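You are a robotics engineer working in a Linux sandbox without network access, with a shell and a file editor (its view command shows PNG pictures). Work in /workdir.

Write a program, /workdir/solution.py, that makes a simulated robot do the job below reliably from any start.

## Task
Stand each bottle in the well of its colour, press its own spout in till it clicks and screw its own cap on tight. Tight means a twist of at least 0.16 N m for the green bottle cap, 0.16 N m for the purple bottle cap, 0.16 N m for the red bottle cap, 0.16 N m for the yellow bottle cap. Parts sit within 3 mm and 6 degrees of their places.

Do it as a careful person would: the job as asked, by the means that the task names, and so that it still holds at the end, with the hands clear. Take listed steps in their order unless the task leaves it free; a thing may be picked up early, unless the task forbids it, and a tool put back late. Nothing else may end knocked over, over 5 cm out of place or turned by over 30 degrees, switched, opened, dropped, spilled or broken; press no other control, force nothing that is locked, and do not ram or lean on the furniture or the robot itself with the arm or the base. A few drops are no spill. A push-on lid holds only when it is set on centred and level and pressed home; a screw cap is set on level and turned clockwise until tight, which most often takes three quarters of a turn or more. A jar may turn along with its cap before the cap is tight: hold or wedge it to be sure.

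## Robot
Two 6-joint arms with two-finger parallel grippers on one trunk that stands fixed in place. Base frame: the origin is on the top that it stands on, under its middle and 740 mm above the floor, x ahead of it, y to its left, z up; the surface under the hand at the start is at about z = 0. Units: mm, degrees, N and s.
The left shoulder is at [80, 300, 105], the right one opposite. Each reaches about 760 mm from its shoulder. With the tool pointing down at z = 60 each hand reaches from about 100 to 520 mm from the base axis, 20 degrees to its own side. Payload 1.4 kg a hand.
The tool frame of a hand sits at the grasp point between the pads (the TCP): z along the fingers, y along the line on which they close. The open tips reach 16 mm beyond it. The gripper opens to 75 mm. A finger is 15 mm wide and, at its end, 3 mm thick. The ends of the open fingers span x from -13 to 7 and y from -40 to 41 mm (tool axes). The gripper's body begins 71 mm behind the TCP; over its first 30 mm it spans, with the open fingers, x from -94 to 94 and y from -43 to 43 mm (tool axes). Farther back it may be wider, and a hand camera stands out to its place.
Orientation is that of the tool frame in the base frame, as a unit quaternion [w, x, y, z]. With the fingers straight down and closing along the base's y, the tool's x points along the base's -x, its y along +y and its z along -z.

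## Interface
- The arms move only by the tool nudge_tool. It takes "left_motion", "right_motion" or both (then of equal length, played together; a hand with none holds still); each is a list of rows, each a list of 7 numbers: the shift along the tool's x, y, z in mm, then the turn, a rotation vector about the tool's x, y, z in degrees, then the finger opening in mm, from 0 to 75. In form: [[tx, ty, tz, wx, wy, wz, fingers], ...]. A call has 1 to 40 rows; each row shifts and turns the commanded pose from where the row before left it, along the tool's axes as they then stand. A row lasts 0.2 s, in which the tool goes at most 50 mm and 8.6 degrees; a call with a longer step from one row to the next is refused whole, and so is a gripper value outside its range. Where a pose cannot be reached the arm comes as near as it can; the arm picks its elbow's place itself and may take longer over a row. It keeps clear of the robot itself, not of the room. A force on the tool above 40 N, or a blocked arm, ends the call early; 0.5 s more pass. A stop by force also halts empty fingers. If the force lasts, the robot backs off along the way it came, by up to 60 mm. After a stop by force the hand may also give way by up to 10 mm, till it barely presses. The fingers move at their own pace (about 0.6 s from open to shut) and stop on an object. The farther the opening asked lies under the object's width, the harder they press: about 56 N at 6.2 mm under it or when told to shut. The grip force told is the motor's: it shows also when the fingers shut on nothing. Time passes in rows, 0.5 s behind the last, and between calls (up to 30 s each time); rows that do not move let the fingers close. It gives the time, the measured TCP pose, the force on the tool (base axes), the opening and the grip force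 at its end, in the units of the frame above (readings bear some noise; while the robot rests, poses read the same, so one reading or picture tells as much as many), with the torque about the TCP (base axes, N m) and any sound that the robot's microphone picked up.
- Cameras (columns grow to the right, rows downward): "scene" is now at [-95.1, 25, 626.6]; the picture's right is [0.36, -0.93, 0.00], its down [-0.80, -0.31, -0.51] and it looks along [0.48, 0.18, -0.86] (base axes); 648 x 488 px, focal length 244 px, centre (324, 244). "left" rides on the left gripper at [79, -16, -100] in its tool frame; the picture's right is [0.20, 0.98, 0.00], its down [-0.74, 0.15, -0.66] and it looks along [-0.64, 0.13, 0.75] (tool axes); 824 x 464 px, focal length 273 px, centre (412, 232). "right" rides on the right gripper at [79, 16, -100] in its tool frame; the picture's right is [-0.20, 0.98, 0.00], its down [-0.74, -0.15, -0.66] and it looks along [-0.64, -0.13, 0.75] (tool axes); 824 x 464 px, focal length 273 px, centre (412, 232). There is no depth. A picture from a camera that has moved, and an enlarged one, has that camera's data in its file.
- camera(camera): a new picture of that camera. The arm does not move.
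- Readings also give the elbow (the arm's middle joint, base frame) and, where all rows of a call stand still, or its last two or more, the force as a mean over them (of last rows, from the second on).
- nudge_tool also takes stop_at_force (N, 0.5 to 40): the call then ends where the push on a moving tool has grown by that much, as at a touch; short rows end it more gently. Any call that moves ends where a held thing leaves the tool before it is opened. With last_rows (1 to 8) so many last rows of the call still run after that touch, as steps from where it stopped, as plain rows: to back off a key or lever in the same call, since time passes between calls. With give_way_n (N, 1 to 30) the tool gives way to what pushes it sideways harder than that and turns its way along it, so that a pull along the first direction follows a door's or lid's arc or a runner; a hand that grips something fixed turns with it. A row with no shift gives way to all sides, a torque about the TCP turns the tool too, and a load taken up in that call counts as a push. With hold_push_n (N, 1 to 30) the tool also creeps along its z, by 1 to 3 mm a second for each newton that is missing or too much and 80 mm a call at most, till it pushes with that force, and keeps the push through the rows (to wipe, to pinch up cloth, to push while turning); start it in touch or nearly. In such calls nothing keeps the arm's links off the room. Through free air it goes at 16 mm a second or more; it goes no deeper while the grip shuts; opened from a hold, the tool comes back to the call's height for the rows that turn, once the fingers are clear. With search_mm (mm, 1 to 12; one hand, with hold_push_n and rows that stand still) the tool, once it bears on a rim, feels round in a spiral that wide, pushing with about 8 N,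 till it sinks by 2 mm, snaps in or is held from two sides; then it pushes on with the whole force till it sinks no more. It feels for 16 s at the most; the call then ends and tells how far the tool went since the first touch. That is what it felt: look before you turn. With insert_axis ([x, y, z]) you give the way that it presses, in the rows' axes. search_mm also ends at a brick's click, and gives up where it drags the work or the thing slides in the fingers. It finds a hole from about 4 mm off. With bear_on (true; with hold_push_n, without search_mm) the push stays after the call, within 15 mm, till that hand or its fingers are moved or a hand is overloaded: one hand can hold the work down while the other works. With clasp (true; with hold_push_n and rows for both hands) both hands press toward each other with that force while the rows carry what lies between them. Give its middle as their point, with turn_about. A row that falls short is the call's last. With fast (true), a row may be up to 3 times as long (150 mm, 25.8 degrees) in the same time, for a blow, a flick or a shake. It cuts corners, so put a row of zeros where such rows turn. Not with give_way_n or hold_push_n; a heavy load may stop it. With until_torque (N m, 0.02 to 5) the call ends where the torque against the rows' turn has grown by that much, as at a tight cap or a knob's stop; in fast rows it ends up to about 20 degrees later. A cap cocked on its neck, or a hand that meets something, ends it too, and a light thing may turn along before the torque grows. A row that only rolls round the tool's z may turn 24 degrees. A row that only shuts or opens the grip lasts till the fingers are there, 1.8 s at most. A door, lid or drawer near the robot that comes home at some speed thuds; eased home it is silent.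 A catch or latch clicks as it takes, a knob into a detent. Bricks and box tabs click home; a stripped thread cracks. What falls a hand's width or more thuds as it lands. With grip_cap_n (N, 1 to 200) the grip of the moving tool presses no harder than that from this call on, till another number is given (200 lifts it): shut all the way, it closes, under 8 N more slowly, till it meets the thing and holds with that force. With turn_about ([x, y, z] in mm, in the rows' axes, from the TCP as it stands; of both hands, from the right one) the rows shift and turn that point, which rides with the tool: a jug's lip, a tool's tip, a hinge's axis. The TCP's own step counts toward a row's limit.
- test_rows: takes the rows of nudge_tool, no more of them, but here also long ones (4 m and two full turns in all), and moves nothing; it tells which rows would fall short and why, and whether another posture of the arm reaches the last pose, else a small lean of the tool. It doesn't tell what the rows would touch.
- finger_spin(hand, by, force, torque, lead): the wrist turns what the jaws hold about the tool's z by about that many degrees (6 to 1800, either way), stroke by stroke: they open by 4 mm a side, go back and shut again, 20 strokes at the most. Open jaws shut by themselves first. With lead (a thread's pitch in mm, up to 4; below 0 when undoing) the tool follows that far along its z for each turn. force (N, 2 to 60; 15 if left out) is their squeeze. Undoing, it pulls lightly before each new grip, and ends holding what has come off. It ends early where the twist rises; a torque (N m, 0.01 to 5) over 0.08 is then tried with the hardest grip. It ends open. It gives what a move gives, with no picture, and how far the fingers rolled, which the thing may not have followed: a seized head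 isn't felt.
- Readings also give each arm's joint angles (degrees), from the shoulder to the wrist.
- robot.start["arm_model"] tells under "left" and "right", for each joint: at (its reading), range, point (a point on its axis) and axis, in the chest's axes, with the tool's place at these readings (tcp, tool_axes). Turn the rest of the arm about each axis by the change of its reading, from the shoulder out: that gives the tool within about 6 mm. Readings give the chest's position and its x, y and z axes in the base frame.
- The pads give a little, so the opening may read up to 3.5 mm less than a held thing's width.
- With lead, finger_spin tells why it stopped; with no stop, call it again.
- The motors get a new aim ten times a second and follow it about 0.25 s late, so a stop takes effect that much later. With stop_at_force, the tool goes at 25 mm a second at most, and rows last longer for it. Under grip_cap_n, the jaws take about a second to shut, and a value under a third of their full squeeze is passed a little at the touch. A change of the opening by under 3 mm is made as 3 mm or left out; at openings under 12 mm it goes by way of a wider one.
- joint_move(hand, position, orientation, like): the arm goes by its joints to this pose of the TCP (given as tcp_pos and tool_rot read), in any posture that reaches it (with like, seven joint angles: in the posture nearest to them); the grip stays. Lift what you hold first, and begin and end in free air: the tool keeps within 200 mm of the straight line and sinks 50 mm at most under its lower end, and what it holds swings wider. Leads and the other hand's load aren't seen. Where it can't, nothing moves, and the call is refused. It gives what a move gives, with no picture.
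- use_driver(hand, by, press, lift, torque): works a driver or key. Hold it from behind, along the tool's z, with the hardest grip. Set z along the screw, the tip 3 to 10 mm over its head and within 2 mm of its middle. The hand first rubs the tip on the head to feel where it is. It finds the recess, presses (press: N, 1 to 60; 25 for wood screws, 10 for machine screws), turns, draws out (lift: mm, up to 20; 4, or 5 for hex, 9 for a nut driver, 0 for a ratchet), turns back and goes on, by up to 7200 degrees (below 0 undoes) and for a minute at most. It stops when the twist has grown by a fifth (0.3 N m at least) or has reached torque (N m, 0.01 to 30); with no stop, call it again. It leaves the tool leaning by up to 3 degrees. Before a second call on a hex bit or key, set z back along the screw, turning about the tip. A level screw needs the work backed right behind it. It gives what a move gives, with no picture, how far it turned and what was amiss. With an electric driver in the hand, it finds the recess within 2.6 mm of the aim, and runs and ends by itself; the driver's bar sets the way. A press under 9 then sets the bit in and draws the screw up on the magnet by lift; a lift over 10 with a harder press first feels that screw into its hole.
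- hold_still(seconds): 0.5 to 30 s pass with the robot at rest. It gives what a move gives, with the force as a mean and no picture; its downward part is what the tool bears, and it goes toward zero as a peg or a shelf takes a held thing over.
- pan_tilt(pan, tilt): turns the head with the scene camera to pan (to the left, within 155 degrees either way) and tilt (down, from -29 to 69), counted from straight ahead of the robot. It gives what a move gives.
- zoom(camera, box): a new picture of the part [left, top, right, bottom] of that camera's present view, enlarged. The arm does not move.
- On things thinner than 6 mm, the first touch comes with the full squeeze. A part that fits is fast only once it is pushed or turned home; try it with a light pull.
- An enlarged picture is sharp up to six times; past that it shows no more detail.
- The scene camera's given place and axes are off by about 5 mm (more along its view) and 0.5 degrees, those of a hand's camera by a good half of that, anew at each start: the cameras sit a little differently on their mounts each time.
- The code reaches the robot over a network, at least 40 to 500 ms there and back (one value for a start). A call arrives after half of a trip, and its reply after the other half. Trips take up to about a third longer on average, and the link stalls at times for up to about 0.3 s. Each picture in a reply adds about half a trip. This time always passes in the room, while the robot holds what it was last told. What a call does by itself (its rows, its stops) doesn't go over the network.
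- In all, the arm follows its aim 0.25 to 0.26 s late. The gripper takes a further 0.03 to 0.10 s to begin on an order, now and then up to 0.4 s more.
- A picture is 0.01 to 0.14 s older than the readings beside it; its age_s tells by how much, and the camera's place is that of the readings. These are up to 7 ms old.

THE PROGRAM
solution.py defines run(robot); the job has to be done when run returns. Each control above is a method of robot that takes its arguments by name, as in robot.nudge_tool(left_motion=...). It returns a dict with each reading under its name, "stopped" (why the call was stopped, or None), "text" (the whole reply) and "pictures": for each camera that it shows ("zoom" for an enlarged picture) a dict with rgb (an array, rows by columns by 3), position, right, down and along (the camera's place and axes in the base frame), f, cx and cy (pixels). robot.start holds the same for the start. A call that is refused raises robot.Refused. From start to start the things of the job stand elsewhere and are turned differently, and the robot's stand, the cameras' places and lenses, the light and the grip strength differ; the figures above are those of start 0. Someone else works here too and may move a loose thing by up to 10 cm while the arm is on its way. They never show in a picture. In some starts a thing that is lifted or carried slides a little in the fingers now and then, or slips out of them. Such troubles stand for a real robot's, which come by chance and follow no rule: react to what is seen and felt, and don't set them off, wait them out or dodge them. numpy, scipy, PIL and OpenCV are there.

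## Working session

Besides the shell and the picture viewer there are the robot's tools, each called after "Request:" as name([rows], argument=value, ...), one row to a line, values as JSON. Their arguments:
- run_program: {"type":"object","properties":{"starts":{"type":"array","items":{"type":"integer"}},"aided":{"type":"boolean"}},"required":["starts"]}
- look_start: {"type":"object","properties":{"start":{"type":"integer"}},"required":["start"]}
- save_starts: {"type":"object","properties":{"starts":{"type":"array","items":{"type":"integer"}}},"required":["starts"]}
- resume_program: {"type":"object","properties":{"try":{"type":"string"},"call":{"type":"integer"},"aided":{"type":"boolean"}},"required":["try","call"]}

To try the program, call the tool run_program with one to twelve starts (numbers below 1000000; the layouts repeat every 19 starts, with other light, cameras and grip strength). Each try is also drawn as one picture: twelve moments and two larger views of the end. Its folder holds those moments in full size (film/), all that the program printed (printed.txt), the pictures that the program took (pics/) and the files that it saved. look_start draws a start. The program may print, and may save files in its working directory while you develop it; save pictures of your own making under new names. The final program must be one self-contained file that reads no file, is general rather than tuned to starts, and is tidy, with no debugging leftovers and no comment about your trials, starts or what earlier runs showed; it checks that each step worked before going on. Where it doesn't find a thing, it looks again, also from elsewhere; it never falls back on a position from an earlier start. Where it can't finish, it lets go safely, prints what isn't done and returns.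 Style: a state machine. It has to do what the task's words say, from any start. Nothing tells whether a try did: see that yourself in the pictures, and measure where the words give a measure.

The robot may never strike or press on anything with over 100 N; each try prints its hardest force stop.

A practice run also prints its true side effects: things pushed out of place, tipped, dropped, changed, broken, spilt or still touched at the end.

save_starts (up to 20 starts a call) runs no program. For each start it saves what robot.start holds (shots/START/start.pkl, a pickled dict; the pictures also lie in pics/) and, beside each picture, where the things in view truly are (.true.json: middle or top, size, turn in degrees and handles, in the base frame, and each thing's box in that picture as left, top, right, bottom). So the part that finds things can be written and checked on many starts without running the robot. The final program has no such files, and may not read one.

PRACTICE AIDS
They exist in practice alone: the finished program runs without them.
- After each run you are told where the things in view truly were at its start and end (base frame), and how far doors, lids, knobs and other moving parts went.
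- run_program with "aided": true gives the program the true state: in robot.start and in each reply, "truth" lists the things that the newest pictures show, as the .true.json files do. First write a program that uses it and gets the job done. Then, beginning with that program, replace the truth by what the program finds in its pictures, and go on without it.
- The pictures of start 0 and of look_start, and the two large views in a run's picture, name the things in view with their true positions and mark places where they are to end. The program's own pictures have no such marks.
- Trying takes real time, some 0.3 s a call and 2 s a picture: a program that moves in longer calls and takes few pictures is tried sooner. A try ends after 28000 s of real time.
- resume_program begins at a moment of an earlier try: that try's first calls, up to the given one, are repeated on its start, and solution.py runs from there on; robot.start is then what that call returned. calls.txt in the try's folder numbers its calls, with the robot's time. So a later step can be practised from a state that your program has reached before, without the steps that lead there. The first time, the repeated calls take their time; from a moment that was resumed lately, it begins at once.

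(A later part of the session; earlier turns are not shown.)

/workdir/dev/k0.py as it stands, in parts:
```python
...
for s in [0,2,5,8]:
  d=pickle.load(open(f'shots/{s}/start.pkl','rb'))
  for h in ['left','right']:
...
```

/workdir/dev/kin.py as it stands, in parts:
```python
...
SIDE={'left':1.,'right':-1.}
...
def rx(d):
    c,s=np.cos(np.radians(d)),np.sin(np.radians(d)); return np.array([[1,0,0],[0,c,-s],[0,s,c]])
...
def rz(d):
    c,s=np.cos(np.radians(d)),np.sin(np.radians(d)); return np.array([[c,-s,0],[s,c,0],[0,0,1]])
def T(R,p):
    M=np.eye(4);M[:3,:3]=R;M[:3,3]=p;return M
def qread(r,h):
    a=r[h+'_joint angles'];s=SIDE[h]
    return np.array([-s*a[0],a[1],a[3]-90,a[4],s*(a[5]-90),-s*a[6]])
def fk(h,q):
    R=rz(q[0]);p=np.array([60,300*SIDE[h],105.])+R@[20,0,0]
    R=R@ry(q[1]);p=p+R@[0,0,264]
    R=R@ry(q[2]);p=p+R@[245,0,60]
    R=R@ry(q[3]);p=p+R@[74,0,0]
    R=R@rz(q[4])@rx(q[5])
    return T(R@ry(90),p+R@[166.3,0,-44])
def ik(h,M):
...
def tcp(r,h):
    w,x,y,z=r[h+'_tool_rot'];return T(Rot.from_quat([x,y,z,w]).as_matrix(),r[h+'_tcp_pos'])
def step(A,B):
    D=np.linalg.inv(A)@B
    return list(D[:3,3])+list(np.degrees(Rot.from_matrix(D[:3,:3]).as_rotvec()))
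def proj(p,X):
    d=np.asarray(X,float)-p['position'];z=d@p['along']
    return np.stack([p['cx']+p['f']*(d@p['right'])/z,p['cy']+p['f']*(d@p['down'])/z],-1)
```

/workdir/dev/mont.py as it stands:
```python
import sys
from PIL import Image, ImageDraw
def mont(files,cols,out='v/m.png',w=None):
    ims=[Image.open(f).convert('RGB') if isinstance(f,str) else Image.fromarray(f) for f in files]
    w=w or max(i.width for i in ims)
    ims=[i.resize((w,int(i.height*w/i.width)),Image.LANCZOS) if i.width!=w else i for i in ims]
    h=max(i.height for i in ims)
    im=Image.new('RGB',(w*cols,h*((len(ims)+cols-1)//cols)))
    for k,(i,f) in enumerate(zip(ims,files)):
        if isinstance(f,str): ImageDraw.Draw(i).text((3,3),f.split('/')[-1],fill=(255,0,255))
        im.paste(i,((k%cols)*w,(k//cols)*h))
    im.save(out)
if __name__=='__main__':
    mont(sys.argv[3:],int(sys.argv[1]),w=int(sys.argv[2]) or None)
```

View /workdir/v/m.png

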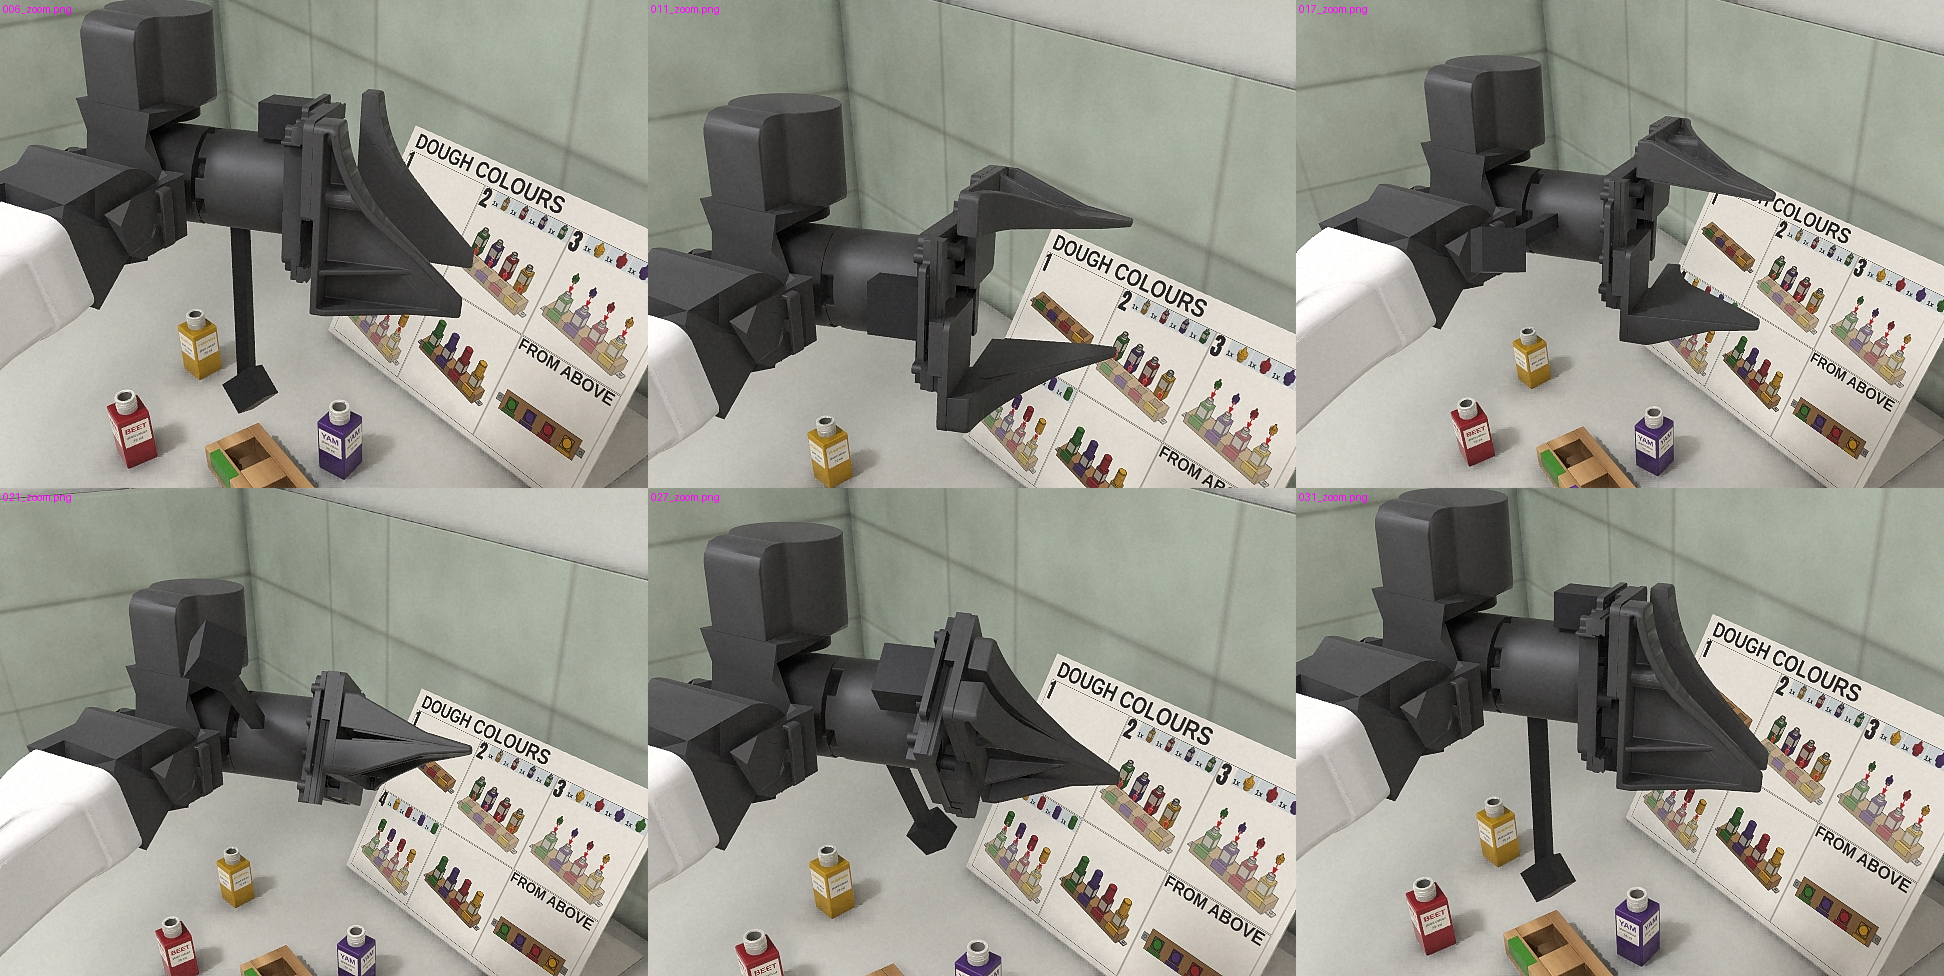

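```bash
cd /workdir; cat > dev/p2.py <<'EOF'
import pickle
np.set_printoptions(precision=1,suppress=True,linewidth=170)
def run(robot):
    r=robot.start
    cmd={h:tcp(r,h) for h in SIDE}
    log=[]
    def goq(h,q,g=75):
        q0=ik(h,cmd[h]);q=np.array(q,float)
        n=int(np.ceil(np.abs(q-q0).max()/4))+1
        Ms=[cmd[h]]+[fk(h,q0+(q-q0)*(i+1)/n) for i in range(n)]
        rows=[step(a,b)+[g] for a,b in zip(Ms,Ms[1:])]+[[0]*6+[g]]*2
        for i in range(0,len(rows),40):
            r=robot.nudge_tool(**{h+'_motion':[[float(v) for v in x] for x in rows[i:i+40]]})
        cmd[h]=Ms[-1]
        print(h,q,'got',qread(r,h)-q,'dT',np.array(step(cmd[h],tcp(r,h))),'fk',np.array(step(fk(h,qread(r,h)),tcp(r,h))),r['stopped'],[v for k,v in r.items() if 'reach' in k],r[h+'_force'])
        return r
    def keep(r,p,tag): log.append(dict(tag=tag,r={k:v for k,v in r.items() if k!='pictures'},p=p))
    h='left'
    goq(h,[0,-20,10,60,0,0])
    goq('right',[0,-45,20,60,0,0])
    r=goq(h,[30,-45,20,60,0,0])
    truth=robot.camera(camera='scene')
    keep(r,truth['pictures']['scene'],'scene')
    p=truth['pictures']['scene']
    for t in truth['truth']:
        if 'leaflet' in t['name']: continue
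        c=proj(p,t['centre'])
        keep(r,robot.zoom(camera='scene',box=[int(c[0])-54,int(c[1])-40,int(c[0])+54,int(c[1])+41])['pictures']['zoom'],t['name'])
    rack=np.array([410,150,20.]) if True else None
    c=proj(p,rack)
    keep(r,robot.zoom(camera='scene',box=[int(c[0])-72,int(c[1])-54,int(c[0])+72,int(c[1])+54])['pictures']['zoom'],'rack')
    rng=np.random.default_rng(1)
    pts=np.array([[0,40,16,1],[0,-40,16,1],[-94,60,-71,1],[-94,-60,-71,1],[104,-17,-100,1],[0,0,16,1]]).T
    def ok(q):
        M=fk(h,q);P=(M@pts)[:3]
        return P[2].min()>108 and (P[0]-P[1]).max()<480 and P[1].min()>-100
    lo=np.array([-70,-30,-60,-30,-60,-110]);hi=np.array([10,60,50,86,60,110])
    goq(h,[0,-20,10,60,0,0]);n=0
    while n<36:
        q=rng.uniform(lo,hi);M=fk(h,q)
        if not ok(q) or M[2,3]>190 or M[2,2]>-0.4: continue
        C=(M@[79,-16,-100,1])[:3];al=M[:3,:3]@[-.64,.13,.75]
        d=rack-C
        if d@al/np.linalg.norm(d)<0.88 or np.linalg.norm(d)>330: continue
        q0=ik(h,cmd[h])
        if not all(ok(q0+(q-q0)*s) for s in np.linspace(0,1,20)): continue
        r=goq(h,q);n+=1
        keep(r,robot.camera(camera=h)['pictures'][h],'hand')
        if n%4==0:
            for dq in (4,-4):
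                goq(h,q+dq*np.array([1,-.3,-.3,-.3,1,1]));r=goq(h,q)
                keep(r,robot.camera(camera=h)['pictures'][h],'back%d'%dq)
    pickle.dump(dict(log=log,truth=truth['truth']),open('log.pkl','wb'))
EOF
cat dev/kin.py dev/p2.py > solution.py
```

```text
(no output)
```

Request:
run_program(starts=[0], aided=true)

```text
start 0: the program ran to its end; ended at 260 s after 145 calls; force stops 0; side effects: none; picture: runs/005_start0/film.png
truly, at the start (base frame, mm): green bottle middle [603.0, 465.0, 44.0], turned 75.0 degrees; purple bottle middle [599.0, 290.0, 44.0], turned -133.0 degrees; red bottle middle [306.0, 174.0, 44.0], turned 180.0 degrees; yellow bottle middle [714.0, 129.0, 44.0], turned -63.0 degrees; green spout middle [423.0, 56.0, 11.0], turned -80.0 degrees; green bottle cap middle [482.0, 36.0, 16.0], turned 28.0 degrees; purple spout middle [455.0, 103.0, 11.0], turned 150.0 degrees; purple bottle cap middle [585.0, 119.0, 16.0], turned -50.0 degrees; red spout middle [364.0, 3.0, 11.0], turned -162.0 degrees; red bottle cap middle [239.0, 224.0, 16.0], turned 122.0 degrees; yellow spout middle [262.0, -6.0, 11.0], turned 135.0 degrees; yellow bottle cap middle [204.0, -147.0, 16.0], turned -46.0 degrees; bottle leaflet middle [557.0, -139.0, 133.0], turned -129.0 degrees; spout board middle [140.0, -13.0, 8.0], turned -135.0 degrees
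truly, at the end (base frame, mm): green bottle middle [603.0, 465.0, 44.0], turned 75.0 degrees; purple bottle middle [599.0, 290.0, 44.0], turned -133.0 degrees; red bottle middle [306.0, 174.0, 44.0], turned 180.0 degrees; yellow bottle middle [714.0, 129.0, 44.0], turned -63.0 degrees; green spout middle [423.0, 56.0, 11.0], turned -80.0 degrees; green bottle cap middle [482.0, 36.0, 16.0], turned 28.0 degrees; purple spout middle [455.0, 103.0, 11.0], turned 150.0 degrees; purple bottle cap middle [585.0, 119.0, 16.0], turned -50.0 degrees; red spout middle [364.0, 3.0, 11.0], turned -162.0 degrees; red bottle cap middle [239.0, 224.0, 16.0], turned 122.0 degrees; yellow spout middle [262.0, -6.0, 11.0], turned 135.0 degrees; yellow bottle cap middle [204.0, -147.0, 16.0], turned -46.0 degrees; spout board middle [140.0, -13.0, 8.0], turned -135.0 degrees; bottle leaflet middle [557.0, -139.0, 133.0], turned -129.0 degrees
0.6  0.3 -0.1 -0.1 -0.1  0.1] None [] [1.2, -0.6, 0.3]
left [-25.3 -22.2  38.7  42.1  24.2  87.6] got [-0.3  0.2 -0.3  0.5  0.3 -0.1] dT [-0.4 -0.2 -1.1  0.3  0.2  0.3] fk [-0.1 -0.1 -0.4  0.  -0.1 -0. ] None [] [-0.3, -1.4, 0.1]
left [-17.5   0.9   9.9  66.8 -19.  100.8] got [-0.1 -0.3  0.   0.1  0.2 -0.3] dT [-0.5 -0.4 -1.7 -0.   0.2 -0.2] fk [ 0.1  0.2 -0.3  0.1  0.  -0. ] None [] [-1.9, 0.5, -0.3]
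left [-13.5  -0.3   8.7  65.6 -15.  104.8] got [-0.2  0.1 -0.2  0.4 -0.3 -0. ] dT [-2.4 -0.3  0.3  0.3 -0.5 -0. ] fk [-0.1  0.1 -0.1  0.  -0.  -0.1] None [] [-1.0, 0.6, 0.2]
left [-17.5   0.9   9.9  66.8 -19.  100.8] got [ 0.1 -0.5 -0.1  0.2  0.2  0.1] dT [-0.1 -0.4 -3.1 -0.3  0.3  0.1] fk [-0.1 -0.2  0.2  0.  -0.   0. ] None [] [1.7, -0.3, 1.4]
left [-21.5   2.1  11.1  68.  -23.   96.8] got [ 0.2 -0.2 -0.3  0.1  0.1  0.2] dT [ 0.5  0.9 -2.4 -0.2  0.2  0. ] fk [ 0.1 -0.2  0.2  0.2  0.  -0.1] None [] [-1.0, 0.7, -0.1]
left [-17.5   0.9   9.9  66.8 -19.  100.8] got [-0.   0.4 -0.3  0.8 -0.1 -0. ] dT [-0.4 -2.6  1.   0.9 -0.3 -0.3] fk [ 0.1 -0.3 -0.1  0.1  0.  -0. ] None [] [0.0, 0.8, -0.7]
left [-35.1  -6.2  20.2  56.   24.6  73.5] got [ 0.1 -0.1 -0.2  0.4 -0.3  0.3] dT [ 0.4 -0.2 -1.   0.2 -0.3  0.2] fk [-0.4  0.2 -0.2 -0.  -0.1  0. ] None [] [1.3, 0.7, -0.5]
left [-27.3  21.9  -5.8  81.7  28.6  67.1] got [-0.1 -0.7  0.4  0.1 -0.1  0.5] dT [ 1.1 -1.7 -1.7 -0.3 -0.2  0.4] fk [-0.2  0.1  0.1 -0.1 -0.   0. ] None [] [-1.6, 0.7, -1.1]
left [-19.1 -23.5  33.5  45.4 -13.6  13.5] got [-0.   0.3 -0.5  0.5  0.1  0.4] dT [-1.1  0.8 -0.9 -0.   0.1  0.3] fk [-0.2  0.1  0.1  0.  -0.1  0. ] None [] [1.4, -1.0, 1.6]
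left [  9.   -8.   26.4  53.1 -56.8   6.2] got [-0.  -0.  -0.3  0.7  0.1  0.3] dT [ 0.2 -1.2 -1.  -0.1  0.3  0.1] fk [-0.1 -0.1 -0.1 -0.   0.1  0. ] None [] [-0.4, -0.6, -1.2]
left [ 13.   -9.2  25.2  51.9 -52.8  10.2] got [-0.   0.2 -0.5  1.1 -0.2  0.2] dT [ 0.2 -1.8 -1.4  0.2  0.3 -0.2] fk [-0.3  0.2 -0.4 -0.1 -0.1  0.1] None [] [-0.1, 0.0, -1.6]
left [  9.   -8.   26.4  53.1 -56.8   6.2] got [ 0.2 -0.1 -0.6  0.5  0.3  0.1] dT [-2.  -0.7 -2.5 -0.4 -0.3  0.3] fk [ 0.1  0.1 -0.2 -0.1 -0.   0. ] None [] [-0.4, 0.7, 0.5]
left [  5.   -6.8  27.6  54.3 -60.8   2.2] got [ 0.2 -0.1 -0.3  0.7  0.2  0.1] dT [-0.  -0.9 -1.5 -0.3  0.  -0.1] fk [ 0.1 -0.1  0.1 -0.   0.1  0. ] None [] [0.1, 0.0, -0.1]
left [  9.   -8.   26.4  53.1 -56.8   6.2] got [-0.2  0.1 -0.3  1.   0.   0. ] dT [ 1.5 -2.2 -0.4  0.2  0.5 -0.5] fk [-0.1 -0.1 -0.3  0.1 -0.1 -0. ] None [] [-0.5, -0.5, -1.1]
```

```bash
cd /workdir; ls runs/005_start0/ ; python3 -c "
import pickle,sys;sys.path.insert(0,'dev')
from mont import mont
D=pickle.load(open('runs/005_start0/log.pkl','rb'));L=D['log']
print([l['tag'] for l in L])
H=[l['p']['rgb'] for l in L if l['tag']=='hand']
mont([L[0]['p']['rgb'][12:476],L[14]['p']['rgb'][12:476]]+H[:7],3,w=660)
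"
```

```text
calls.txt
film
film.png
log.pkl
pics
printed.txt
solution.py
['scene', 'green bottle', 'purple bottle', 'red bottle', 'yellow bottle', 'green spout', 'green bottle cap', 'purple spout', 'purple bottle cap', 'red spout', 'red bottle cap', 'yellow spout', 'yellow bottle cap', 'spout board', 'rack', 'hand', 'hand', 'hand', 'hand', 'back4', 'back-4', 'hand', 'hand', 'hand', 'hand', 'back4', 'back-4', 'hand', 'hand', 'hand', 'hand', 'back4', 'back-4', 'hand', 'hand', 'hand', 'hand', 'back4', 'back-4', 'hand', 'hand', 'hand', 'hand', 'back4', 'back-4', 'hand', 'hand', 'hand', 'hand', 'back4', 'back-4', 'hand', 'hand', 'hand', 'hand', 'back4', 'back-4', 'hand', 'hand', 'hand', 'hand', 'back4', 'back-4', 'hand', 'hand', 'hand', 'hand', 'back4', 'back-4']
```

View /workdir/v/m.png

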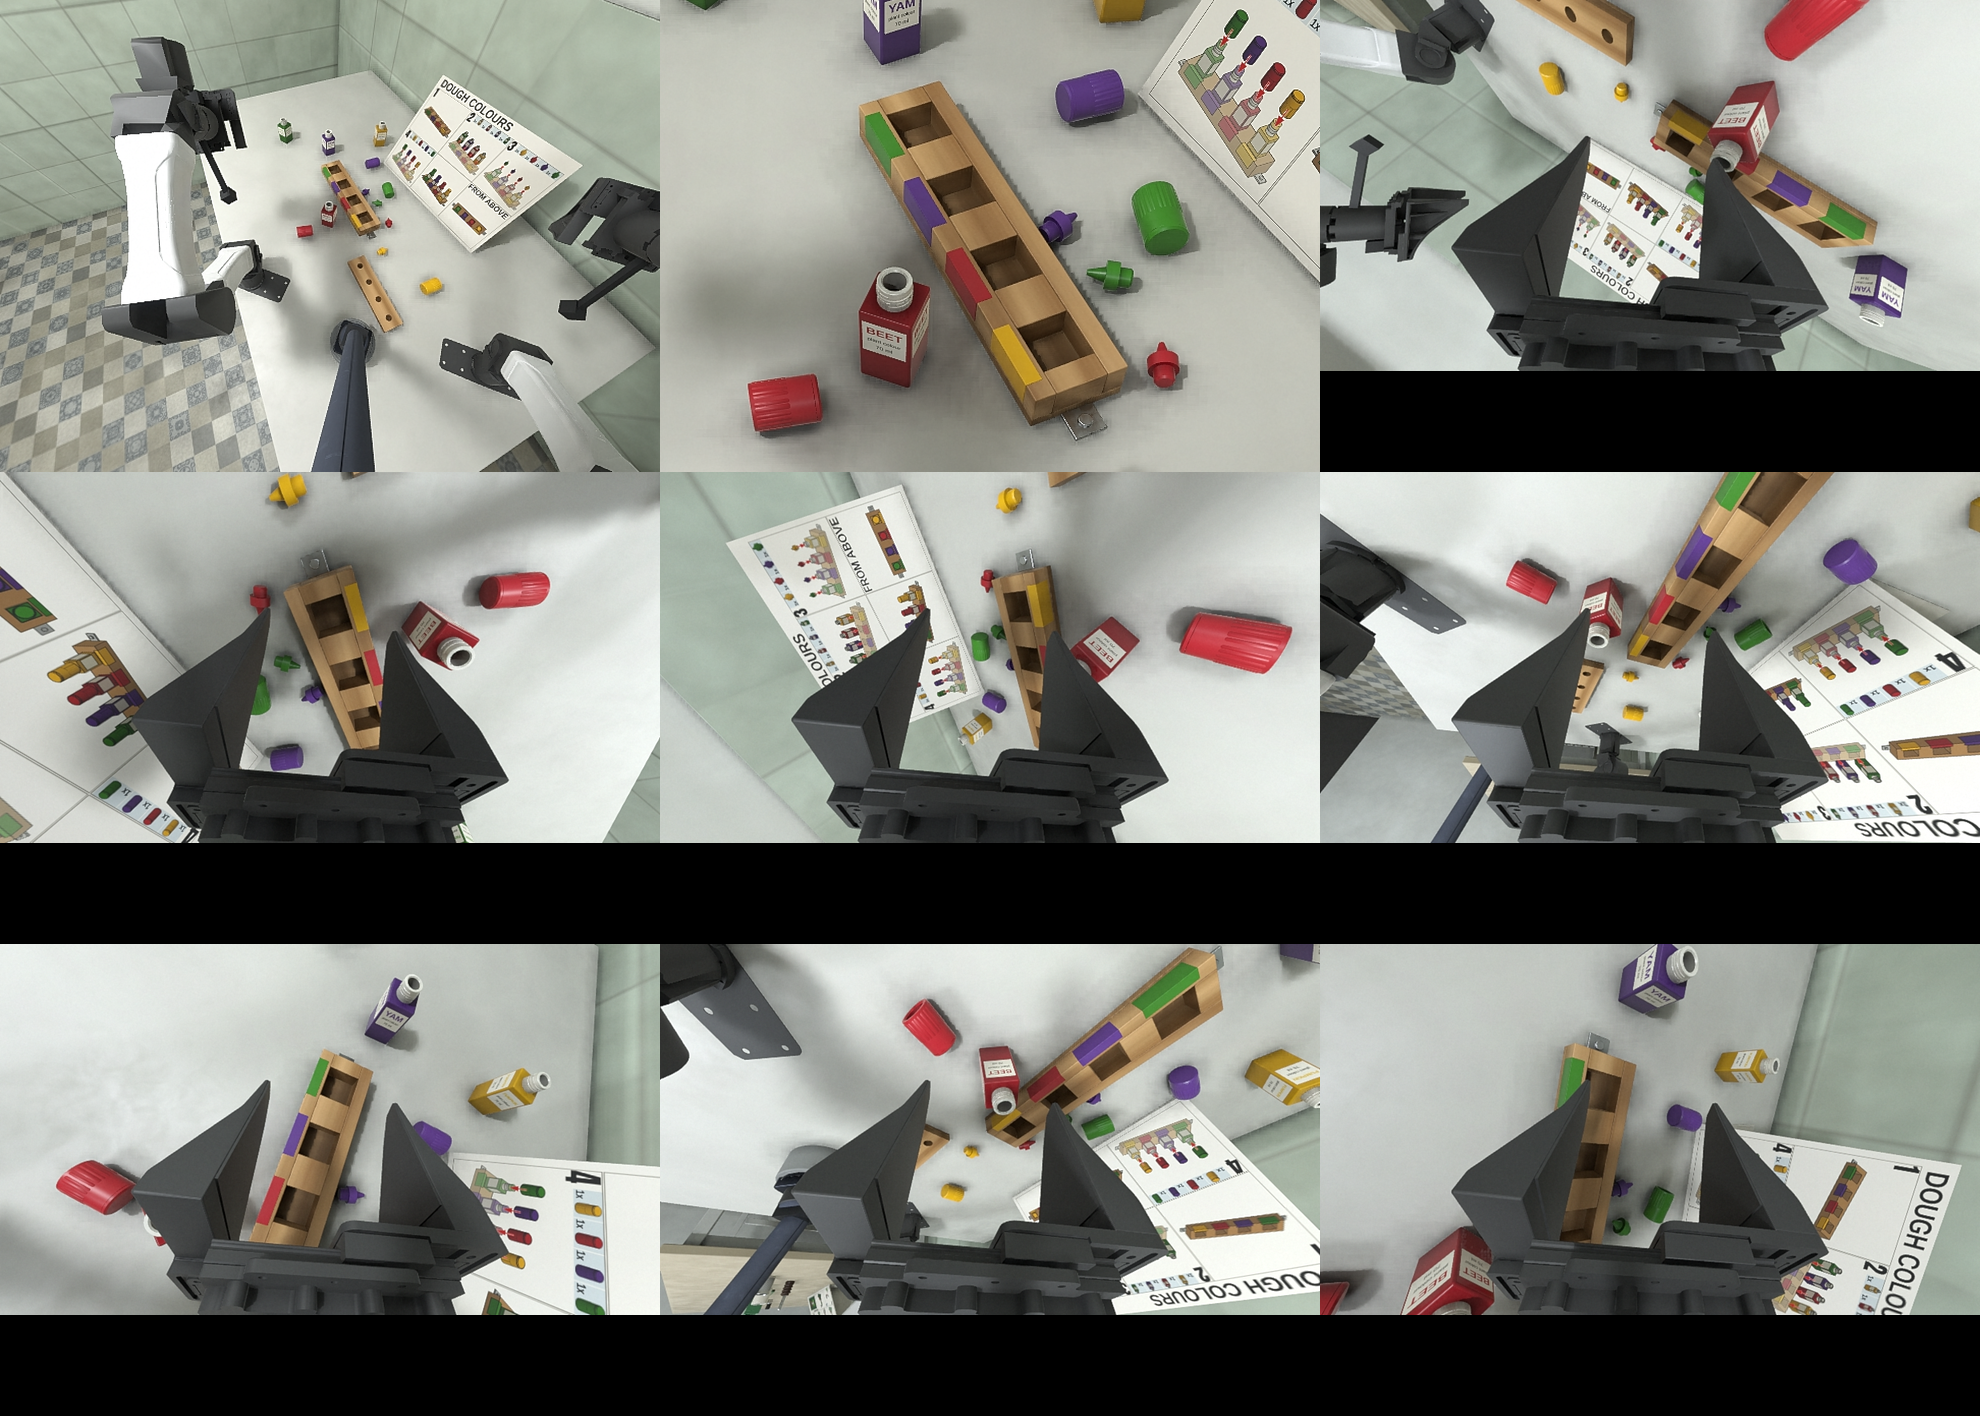

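```bash
cd /workdir; cat > dev/c0.py <<'EOF'
import pickle,sys,cv2,numpy as np
sys.path.insert(0,'dev')
from kin import *
import matplotlib
EOF
python3 -c "import matplotlib" ; cat > dev/c0.py <<'EOF'
import pickle,sys,cv2,numpy as np
sys.path.insert(0,'dev')
from kin import *
from mont import mont
D=pickle.load(open('runs/005_start0/log.pkl','rb'));L=D['log']
# hue/sat histogram over hand pics of all starts
H=np.zeros((180,256))
for s in range(19):
    d=pickle.load(open(f'shots/{s}/start.pkl','rb'))
    out=[]
    for c,p in d['pictures'].items():
        im=cv2.GaussianBlur(p['rgb'],(0,0),0.8).astype(np.float32)
        mx=im.max(2);mn=im.min(2)
        g=(mx>0.75*np.percentile(mx,90))&((mx-mn)<0.22*mx)&(mx<250)
        w=np.median(im[g]/im[g].mean(1,keepdims=True),0);out.append((w.round(2),int(np.median(mx[g]))))
        hsv=cv2.cvtColor(im/w/255,cv2.COLOR_RGB2HSV)
        k=hsv[...,2]>0.2
        H+=np.histogram2d(hsv[...,0][k],hsv[...,1][k],[180,256],[[0,360],[0,1]])[0]
    print(s,out)
im=np.log1p(H.T[::-1]);im=(np.clip(im/7,0,1)*255).astype(np.uint8)
im=cv2.applyColorMap(cv2.resize(im,(1080,512),interpolation=cv2.INTER_NEAREST),cv2.COLORMAP_JET)[...,::-1].copy()
for h in range(0,360,20): cv2.putText(im,str(h),(h*3,12),0,0.4,(255,255,255));im[:,h*3]=120
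for s in range(1,10): im[int(512*(1-s/10))]=120
p=L[14]['p'];p2=L[0]['p']
u=np.array([1,1,0])/2**.5;v=np.array([-1,1,0])/2**.5
a,b=np.meshgrid(np.arange(1080)/3.6-150,50-np.arange(360)/3.6)
X=np.array([410,142,36.])+a[...,None]*u+b[...,None]*v
uv=proj(p,X).astype(np.float32)-0.5
r=cv2.remap(p['rgb'],uv[...,0],uv[...,1],cv2.INTER_CUBIC)
for k in range(-150,150,10): r[:8 if k%50 else 20,int((k+150)*3.6)]=(255,0,255)
for k in range(-40,50,10): r[int((50-k)*3.6),:8 if k else 20]=(255,0,255)
mont([im,r],1)
EOF
python3 dev/c0.py
```

```text
0 [(array([1.01, 1.02, 0.96], dtype=float32), 187), (array([1.01, 1.02, 0.97], dtype=float32), 177), (array([0.99, 1.02, 0.99], dtype=float32), 223)]
1 [(array([1.06, 1.02, 0.92], dtype=float32), 191), (array([1.07, 1.01, 0.92], dtype=float32), 161), (array([1.04, 1.01, 0.94], dtype=float32), 197)]
2 [(array([1.08, 1.01, 0.9 ], dtype=float32), 161), (array([1.09, 1.01, 0.9 ], dtype=float32), 184), (array([1.1 , 1.03, 0.87], dtype=float32), 143)]
3 [(array([1.02, 1.01, 0.96], dtype=float32), 180), (array([0.99, 1.02, 0.99], dtype=float32), 163), (array([1.01, 1.  , 0.99], dtype=float32), 217)]
4 [(array([1.08, 1.03, 0.89], dtype=float32), 186), (array([1.02, 1.04, 0.94], dtype=float32), 190), (array([1.07, 1.03, 0.9 ], dtype=float32), 200)]
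5 [(array([1.05, 1.02, 0.93], dtype=float32), 182), (array([1.07, 1.02, 0.9 ], dtype=float32), 150), (array([1.05, 1.02, 0.93], dtype=float32), 197)]
6 [(array([1.06, 1.02, 0.91], dtype=float32), 181), (array([1.04, 1.03, 0.93], dtype=float32), 169), (array([1.04, 1.02, 0.93], dtype=float32), 201)]
7 [(array([1.01, 1.02, 0.97], dtype=float32), 154), (array([0.99, 1.02, 0.99], dtype=float32), 160), (array([1.03, 1.01, 0.96], dtype=float32), 176)]
8 [(array([1.05, 1.02, 0.93], dtype=float32), 187), (array([1.02, 1.02, 0.95], dtype=float32), 208), (array([1.03, 1.02, 0.95], dtype=float32), 179)]
9 [(array([1.01, 1.02, 0.97], dtype=float32), 165), (array([1.02, 1.02, 0.96], dtype=float32), 176), (array([1.02, 1.01, 0.96], dtype=float32), 227)]
10 [(array([1.08, 1.03, 0.88], dtype=float32), 168), (array([1.05, 1.04, 0.91], dtype=float32), 176), (array([1.05, 1.03, 0.92], dtype=float32), 218)]
11 [(array([1.03, 1.01, 0.96], dtype=float32), 205), (array([1.02, 1.03, 0.95], dtype=float32), 180), (array([1.04, 1.01, 0.95], dtype=float32), 227)]
12 [(array([1.01, 1.02, 0.97], dtype=float32), 174), (array([1.02, 1.03, 0.94], dtype=float32), 151), (array([0.99, 1.03, 0.98], dtype=float32), 159)]
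13 [(array([1.07, 1.03, 0.9 ], dtype=float32), 168), (array([1.07, 1.03, 0.9 ], dtype=float32), 146), (array([1.04, 1.03, 0.94], dtype=float32), 151)]
14 [(array([1.04, 1.04, 0.92], dtype=float32), 168), (array([1.08, 1.01, 0.9 ], dtype=float32), 236), (array([1.02, 1.03, 0.94], dtype=float32), 176)]
15 [(array([1.04, 1.01, 0.95], dtype=float32), 208), (array([0.98, 1.02, 1.  ], dtype=float32), 181), (array([1.03, 1.01, 0.96], dtype=float32), 209)]
16 [(array([1.05, 1.02, 0.92], dtype=float32), 170), (array([1.05, 1.02, 0.92], dtype=float32), 159), (array([1.05, 1.02, 0.92], dtype=float32), 192)]
17 [(array([1.07, 1.02, 0.91], dtype=float32), 172), (array([1.03, 1.03, 0.94], dtype=float32), 141), (array([1.07, 1.02, 0.91], dtype=float32), 187)]
18 [(array([1.04, 1.02, 0.94], dtype=float32), 184), (array([1.08, 1.02, 0.9 ], dtype=float32), 172), (array([1.04, 1.02, 0.94], dtype=float32), 192)]Traceback (most recent call last):
  File "<string>", line 1, in <module>
    import matplotlib
ModuleNotFoundError: No module named 'matplotlib'
```

View /workdir/v/m.png

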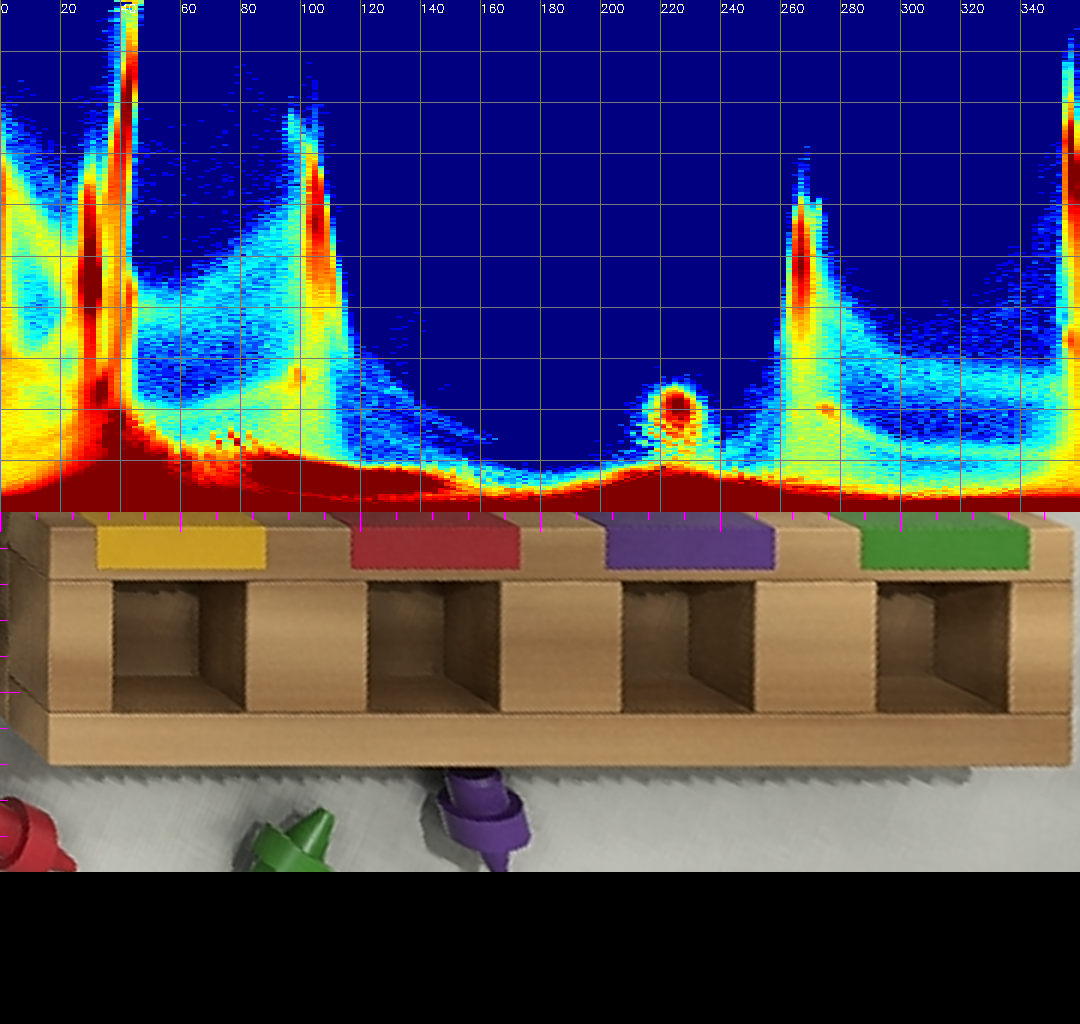

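```bash
cd /workdir; cat > dev/vis.py <<'EOF'
import cv2
COLOURS=('green','purple','red','yellow')
CODE={'green':1,'purple':2,'red':3,'yellow':4,'wood':5}
def apply(M,P): return np.asarray(P,float)@M[:3,:3].T+M[:3,3]
def inv(M): return T(M[:3,:3].T,-M[:3,:3].T@M[:3,3])
def twist(x): return T(Rot.from_rotvec(np.radians(x[3:6])).as_matrix(),x[:3])
def balance(rgb):
    im=rgb[::3,::3].reshape(-1,3).astype(np.float32)
    hi,lo=im.max(1),im.min(1)
    grey=(hi>0.75*np.percentile(hi,90))&(hi-lo<0.25*hi)&(hi<250)
    return np.median(im[grey]/im[grey].mean(1,keepdims=True),0)
class View:
    def __init__(s,p,white):
        s.pose=T(np.column_stack([p['right'],p['down'],p['along']]),p['position'])
        s.pose[:3,:3]=Rot.from_matrix(s.pose[:3,:3]).as_matrix()
        s.f=p['f'];s.c=np.array([p['cx']-.5,p['cy']-.5])
        s.rgb=cv2.GaussianBlur((p['rgb']/white).astype(np.float32),(0,0),0.7)
        h,sa,v=cv2.split(cv2.cvtColor(s.rgb,cv2.COLOR_RGB2HSV))
        L=np.zeros(h.shape,np.uint8);ok=sa*v>14
        L[ok&(h>18)&(h<40)&(sa>.27)]=5
        L[ok&(h>80)&(h<135)&(sa>.33)]=1
        L[ok&(h>250)&(h<300)&(sa>.27)]=2
        L[ok&((h>340)|(h<10))&(sa>.38)]=3
        L[ok&(h>35.5)&(h<55)&(sa>.5)]=4
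        s.label=L
    def px(s,P): return s.c+s.f*P[...,:2]/P[...,2:]
def box(x,y,z): return np.array([[a,b,c] for a in x for b in y for c in z],float)
def lathe(*prof,n=48):
    a=np.arange(n)*2*np.pi/n
    return np.concatenate([np.column_stack([r*np.cos(a),r*np.sin(a),np.full(n,z)]) for r,z in prof])
def outline(view,pieces,M,spacing=5):
    """returns per point: (piece idx, vertex a, vertex b, t), normals"""
    hulls=[]
    for k,V in enumerate(pieces):
        P=apply(M,V)
        if P[:,2].min()<8: continue
        uv=view.px(P);i=cv2.convexHull(uv.astype(np.float32),returnPoints=False).ravel()
        e=np.roll(uv[i],-1,0)-uv[i];ln=np.linalg.norm(e,axis=1)+1e-9
        n=np.column_stack([e[:,1],-e[:,0]])/ln[:,None]
        hulls.append((k,i,uv[i],n,ln,P[i,2]))
    out=[];N=[]
    off=np.cumsum([0]+[len(V) for V in pieces])
    for k,i,uv,n,ln,z in hulls:
        cum=np.concatenate([[0],np.cumsum(ln)]);s=np.arange(spacing/2,cum[-1],max(spacing,cum[-1]/3000))
        j=np.searchsorted(cum,s)-1;t=(s-cum[j])/ln[j];j2=(j+1)%len(i)
        p=uv[j]+t[:,None]*(uv[j2]-uv[j]);t=t*z[j]/(t*z[j]+(1-t)*z[j2])
        keep=(p>3).all(1)&(p<np.array(view.label.shape[::-1])-4).all(1)
        for k2,_,uv2,n2,_,_ in hulls:
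            if k2!=k: keep&=((p+n[j])@n2.T-(uv2*n2).sum(1)).max(1)>0.5
        out.append(np.column_stack([off[k]+i[j],off[k]+i[j2],t])[keep]);N.append(n[j][keep])
    if not out: return np.zeros((0,3)),np.zeros((0,2))
    return np.concatenate(out),np.concatenate(N)
def pts(pieces,ref):
    V=np.concatenate(pieces);a=V[ref[:,0].astype(int)];b=V[ref[:,1].astype(int)]
    return a+ref[:,2:]*(b-a)
def sample(img,p,interp=cv2.INTER_LINEAR):
    p=p.astype(np.float32);return cv2.remap(img,p[...,0],p[...,1],interp,borderMode=cv2.BORDER_REPLICATE)
def edges(view,codes,uv,n,reach):
    t=np.arange(-reach-2,reach+3.)
    ins=np.isin(sample(view.label,uv[:,None]+t[None,:,None]*n[:,None],cv2.INTER_NEAREST),codes)
    tr=ins[:,:-3]&ins[:,1:-2]&~ins[:,2:-1]&~ins[:,3:]
    tm=t[1:-2]+.5
    k=np.where(tr,np.abs(tm),1e9).argmin(1);ok=tr[np.arange(len(k)),k]
    at=uv+tm[k][:,None]*n
    t=np.arange(-3.5,3.6,.5);tan=n[:,::-1]*[1,-1]
    prof=sum(sample(view.rgb,at[:,None]+t[None,:,None]*n[:,None]+d*tan[:,None]) for d in(-1,0,1))/3
    g=np.linalg.norm(prof[:,2:]-prof[:,:-2],axis=2)
    k=g[:,1:-1].argmax(1)+1;r=np.arange(len(k));a,b,c=g[r,k-1],g[r,k],g[r,k+1]
    d=t[1:-1][k]+.5*np.clip(.5*(a-c)/np.minimum(a-2*b+c,-1e-6),-1,1)
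    out=prof[:,-1].max(1)
    return at+d[:,None]*n,ok,out
EOF
cat > dev/ba.py <<'EOF'
exec(open('dev/kin.py').read());exec(open('dev/vis.py').read())
import pickle,sys
sys.path.insert(0,'dev')
from mont import mont
from scipy.optimize import least_squares
np.set_printoptions(precision=2,suppress=True,linewidth=170)
D=pickle.load(open('runs/005_start0/log.pkl','rb'));L=D['log']
wS=balance(L[0]['p']['rgb']);wH=np.median([balance(l['p']['rgb']) for l in L[15:]],0)
DIM=dict(rl=140.5,rw=33,rh=42,pitch=70,tl=23,ty=20.5,tz=22,te=.4,br=18,bh=70,cr=16,ch=22,cc=1.,sp=6.5,s0=-16,s1=-6,s2=2,sf=10.5,sc=5,st=1.7,s3=16)
def shapes(d):
    S={'cap':[lathe((d['cr'],-d['ch']),(d['cr'],d['ch']-d['cc']),(d['cr']-d['cc'],d['ch']))],
       'spout':[lathe((d['sp']-1,d['s0']),(d['sp'],d['s0']+1),(d['sp'],d['s1'])),lathe((d['sf'],d['s1']),(d['sf'],d['s2'])),lathe((d['sc'],d['s2']),(d['st'],d['s3']))],
       'bottle':[box((-d['br'],d['br']),(-d['br'],d['br']),(-44,d['bh']-44))],
       'rack':[box((-d['rl'],d['rl']),(-d['rw'],d['rw']),(0,d['rh']))]}
    for i in range(4): S['tag%d'%i]=[box((d['pitch']*(1.5-i)-d['tl'],d['pitch']*(1.5-i)+d['tl']),(d['ty'],d['rw']+d['te']),(d['tz'],d['rh']+d['te']))]
    return S
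objs=[]
for t in D['truth']:
    w=t['name'].split()
    if w[0] in COLOURS:
        R=rz(t['yaw'])@(rx(90) if t['tilt'] else np.eye(3));c=np.array(t['centre'])
        if w[-1]=='spout': c[2]=10.5
        objs.append(dict(name=t['name'],M=T(R,c),parts=[(w[-1],[CODE[w[0]]])]))
objs.append(dict(name='rack',M=T(rz(45),[406,151,0]),parts=[('rack',[1,2,3,4,5])]+[('tag%d'%i,[i+1]) for i in range(4)]))
def draw(v,C,S,s=1):
    im=cv2.resize(np.clip(v.rgb,0,255).astype(np.uint8),None,fx=s,fy=s,interpolation=cv2.INTER_CUBIC)
    for o in objs:
        for k,_ in o['parts']:
            M=inv(C)@o['M'];ref,n=outline(v,S[k],M,3)
            if len(ref):
                for p in v.px(apply(M,pts(S[k],ref))): cv2.circle(im,tuple(np.round((p+.5)*s-.5).astype(int)),0,(0,255,255))
    return im
if __name__=='__main__':
    v=View(L[14]['p'],wS);v2=View(L[11]['p'],wS)
    mont([draw(v,v.pose,shapes(DIM)),draw(v2,v2.pose,shapes(DIM))],2)
EOF
python3 dev/ba.py
```

```text
(no output)
```

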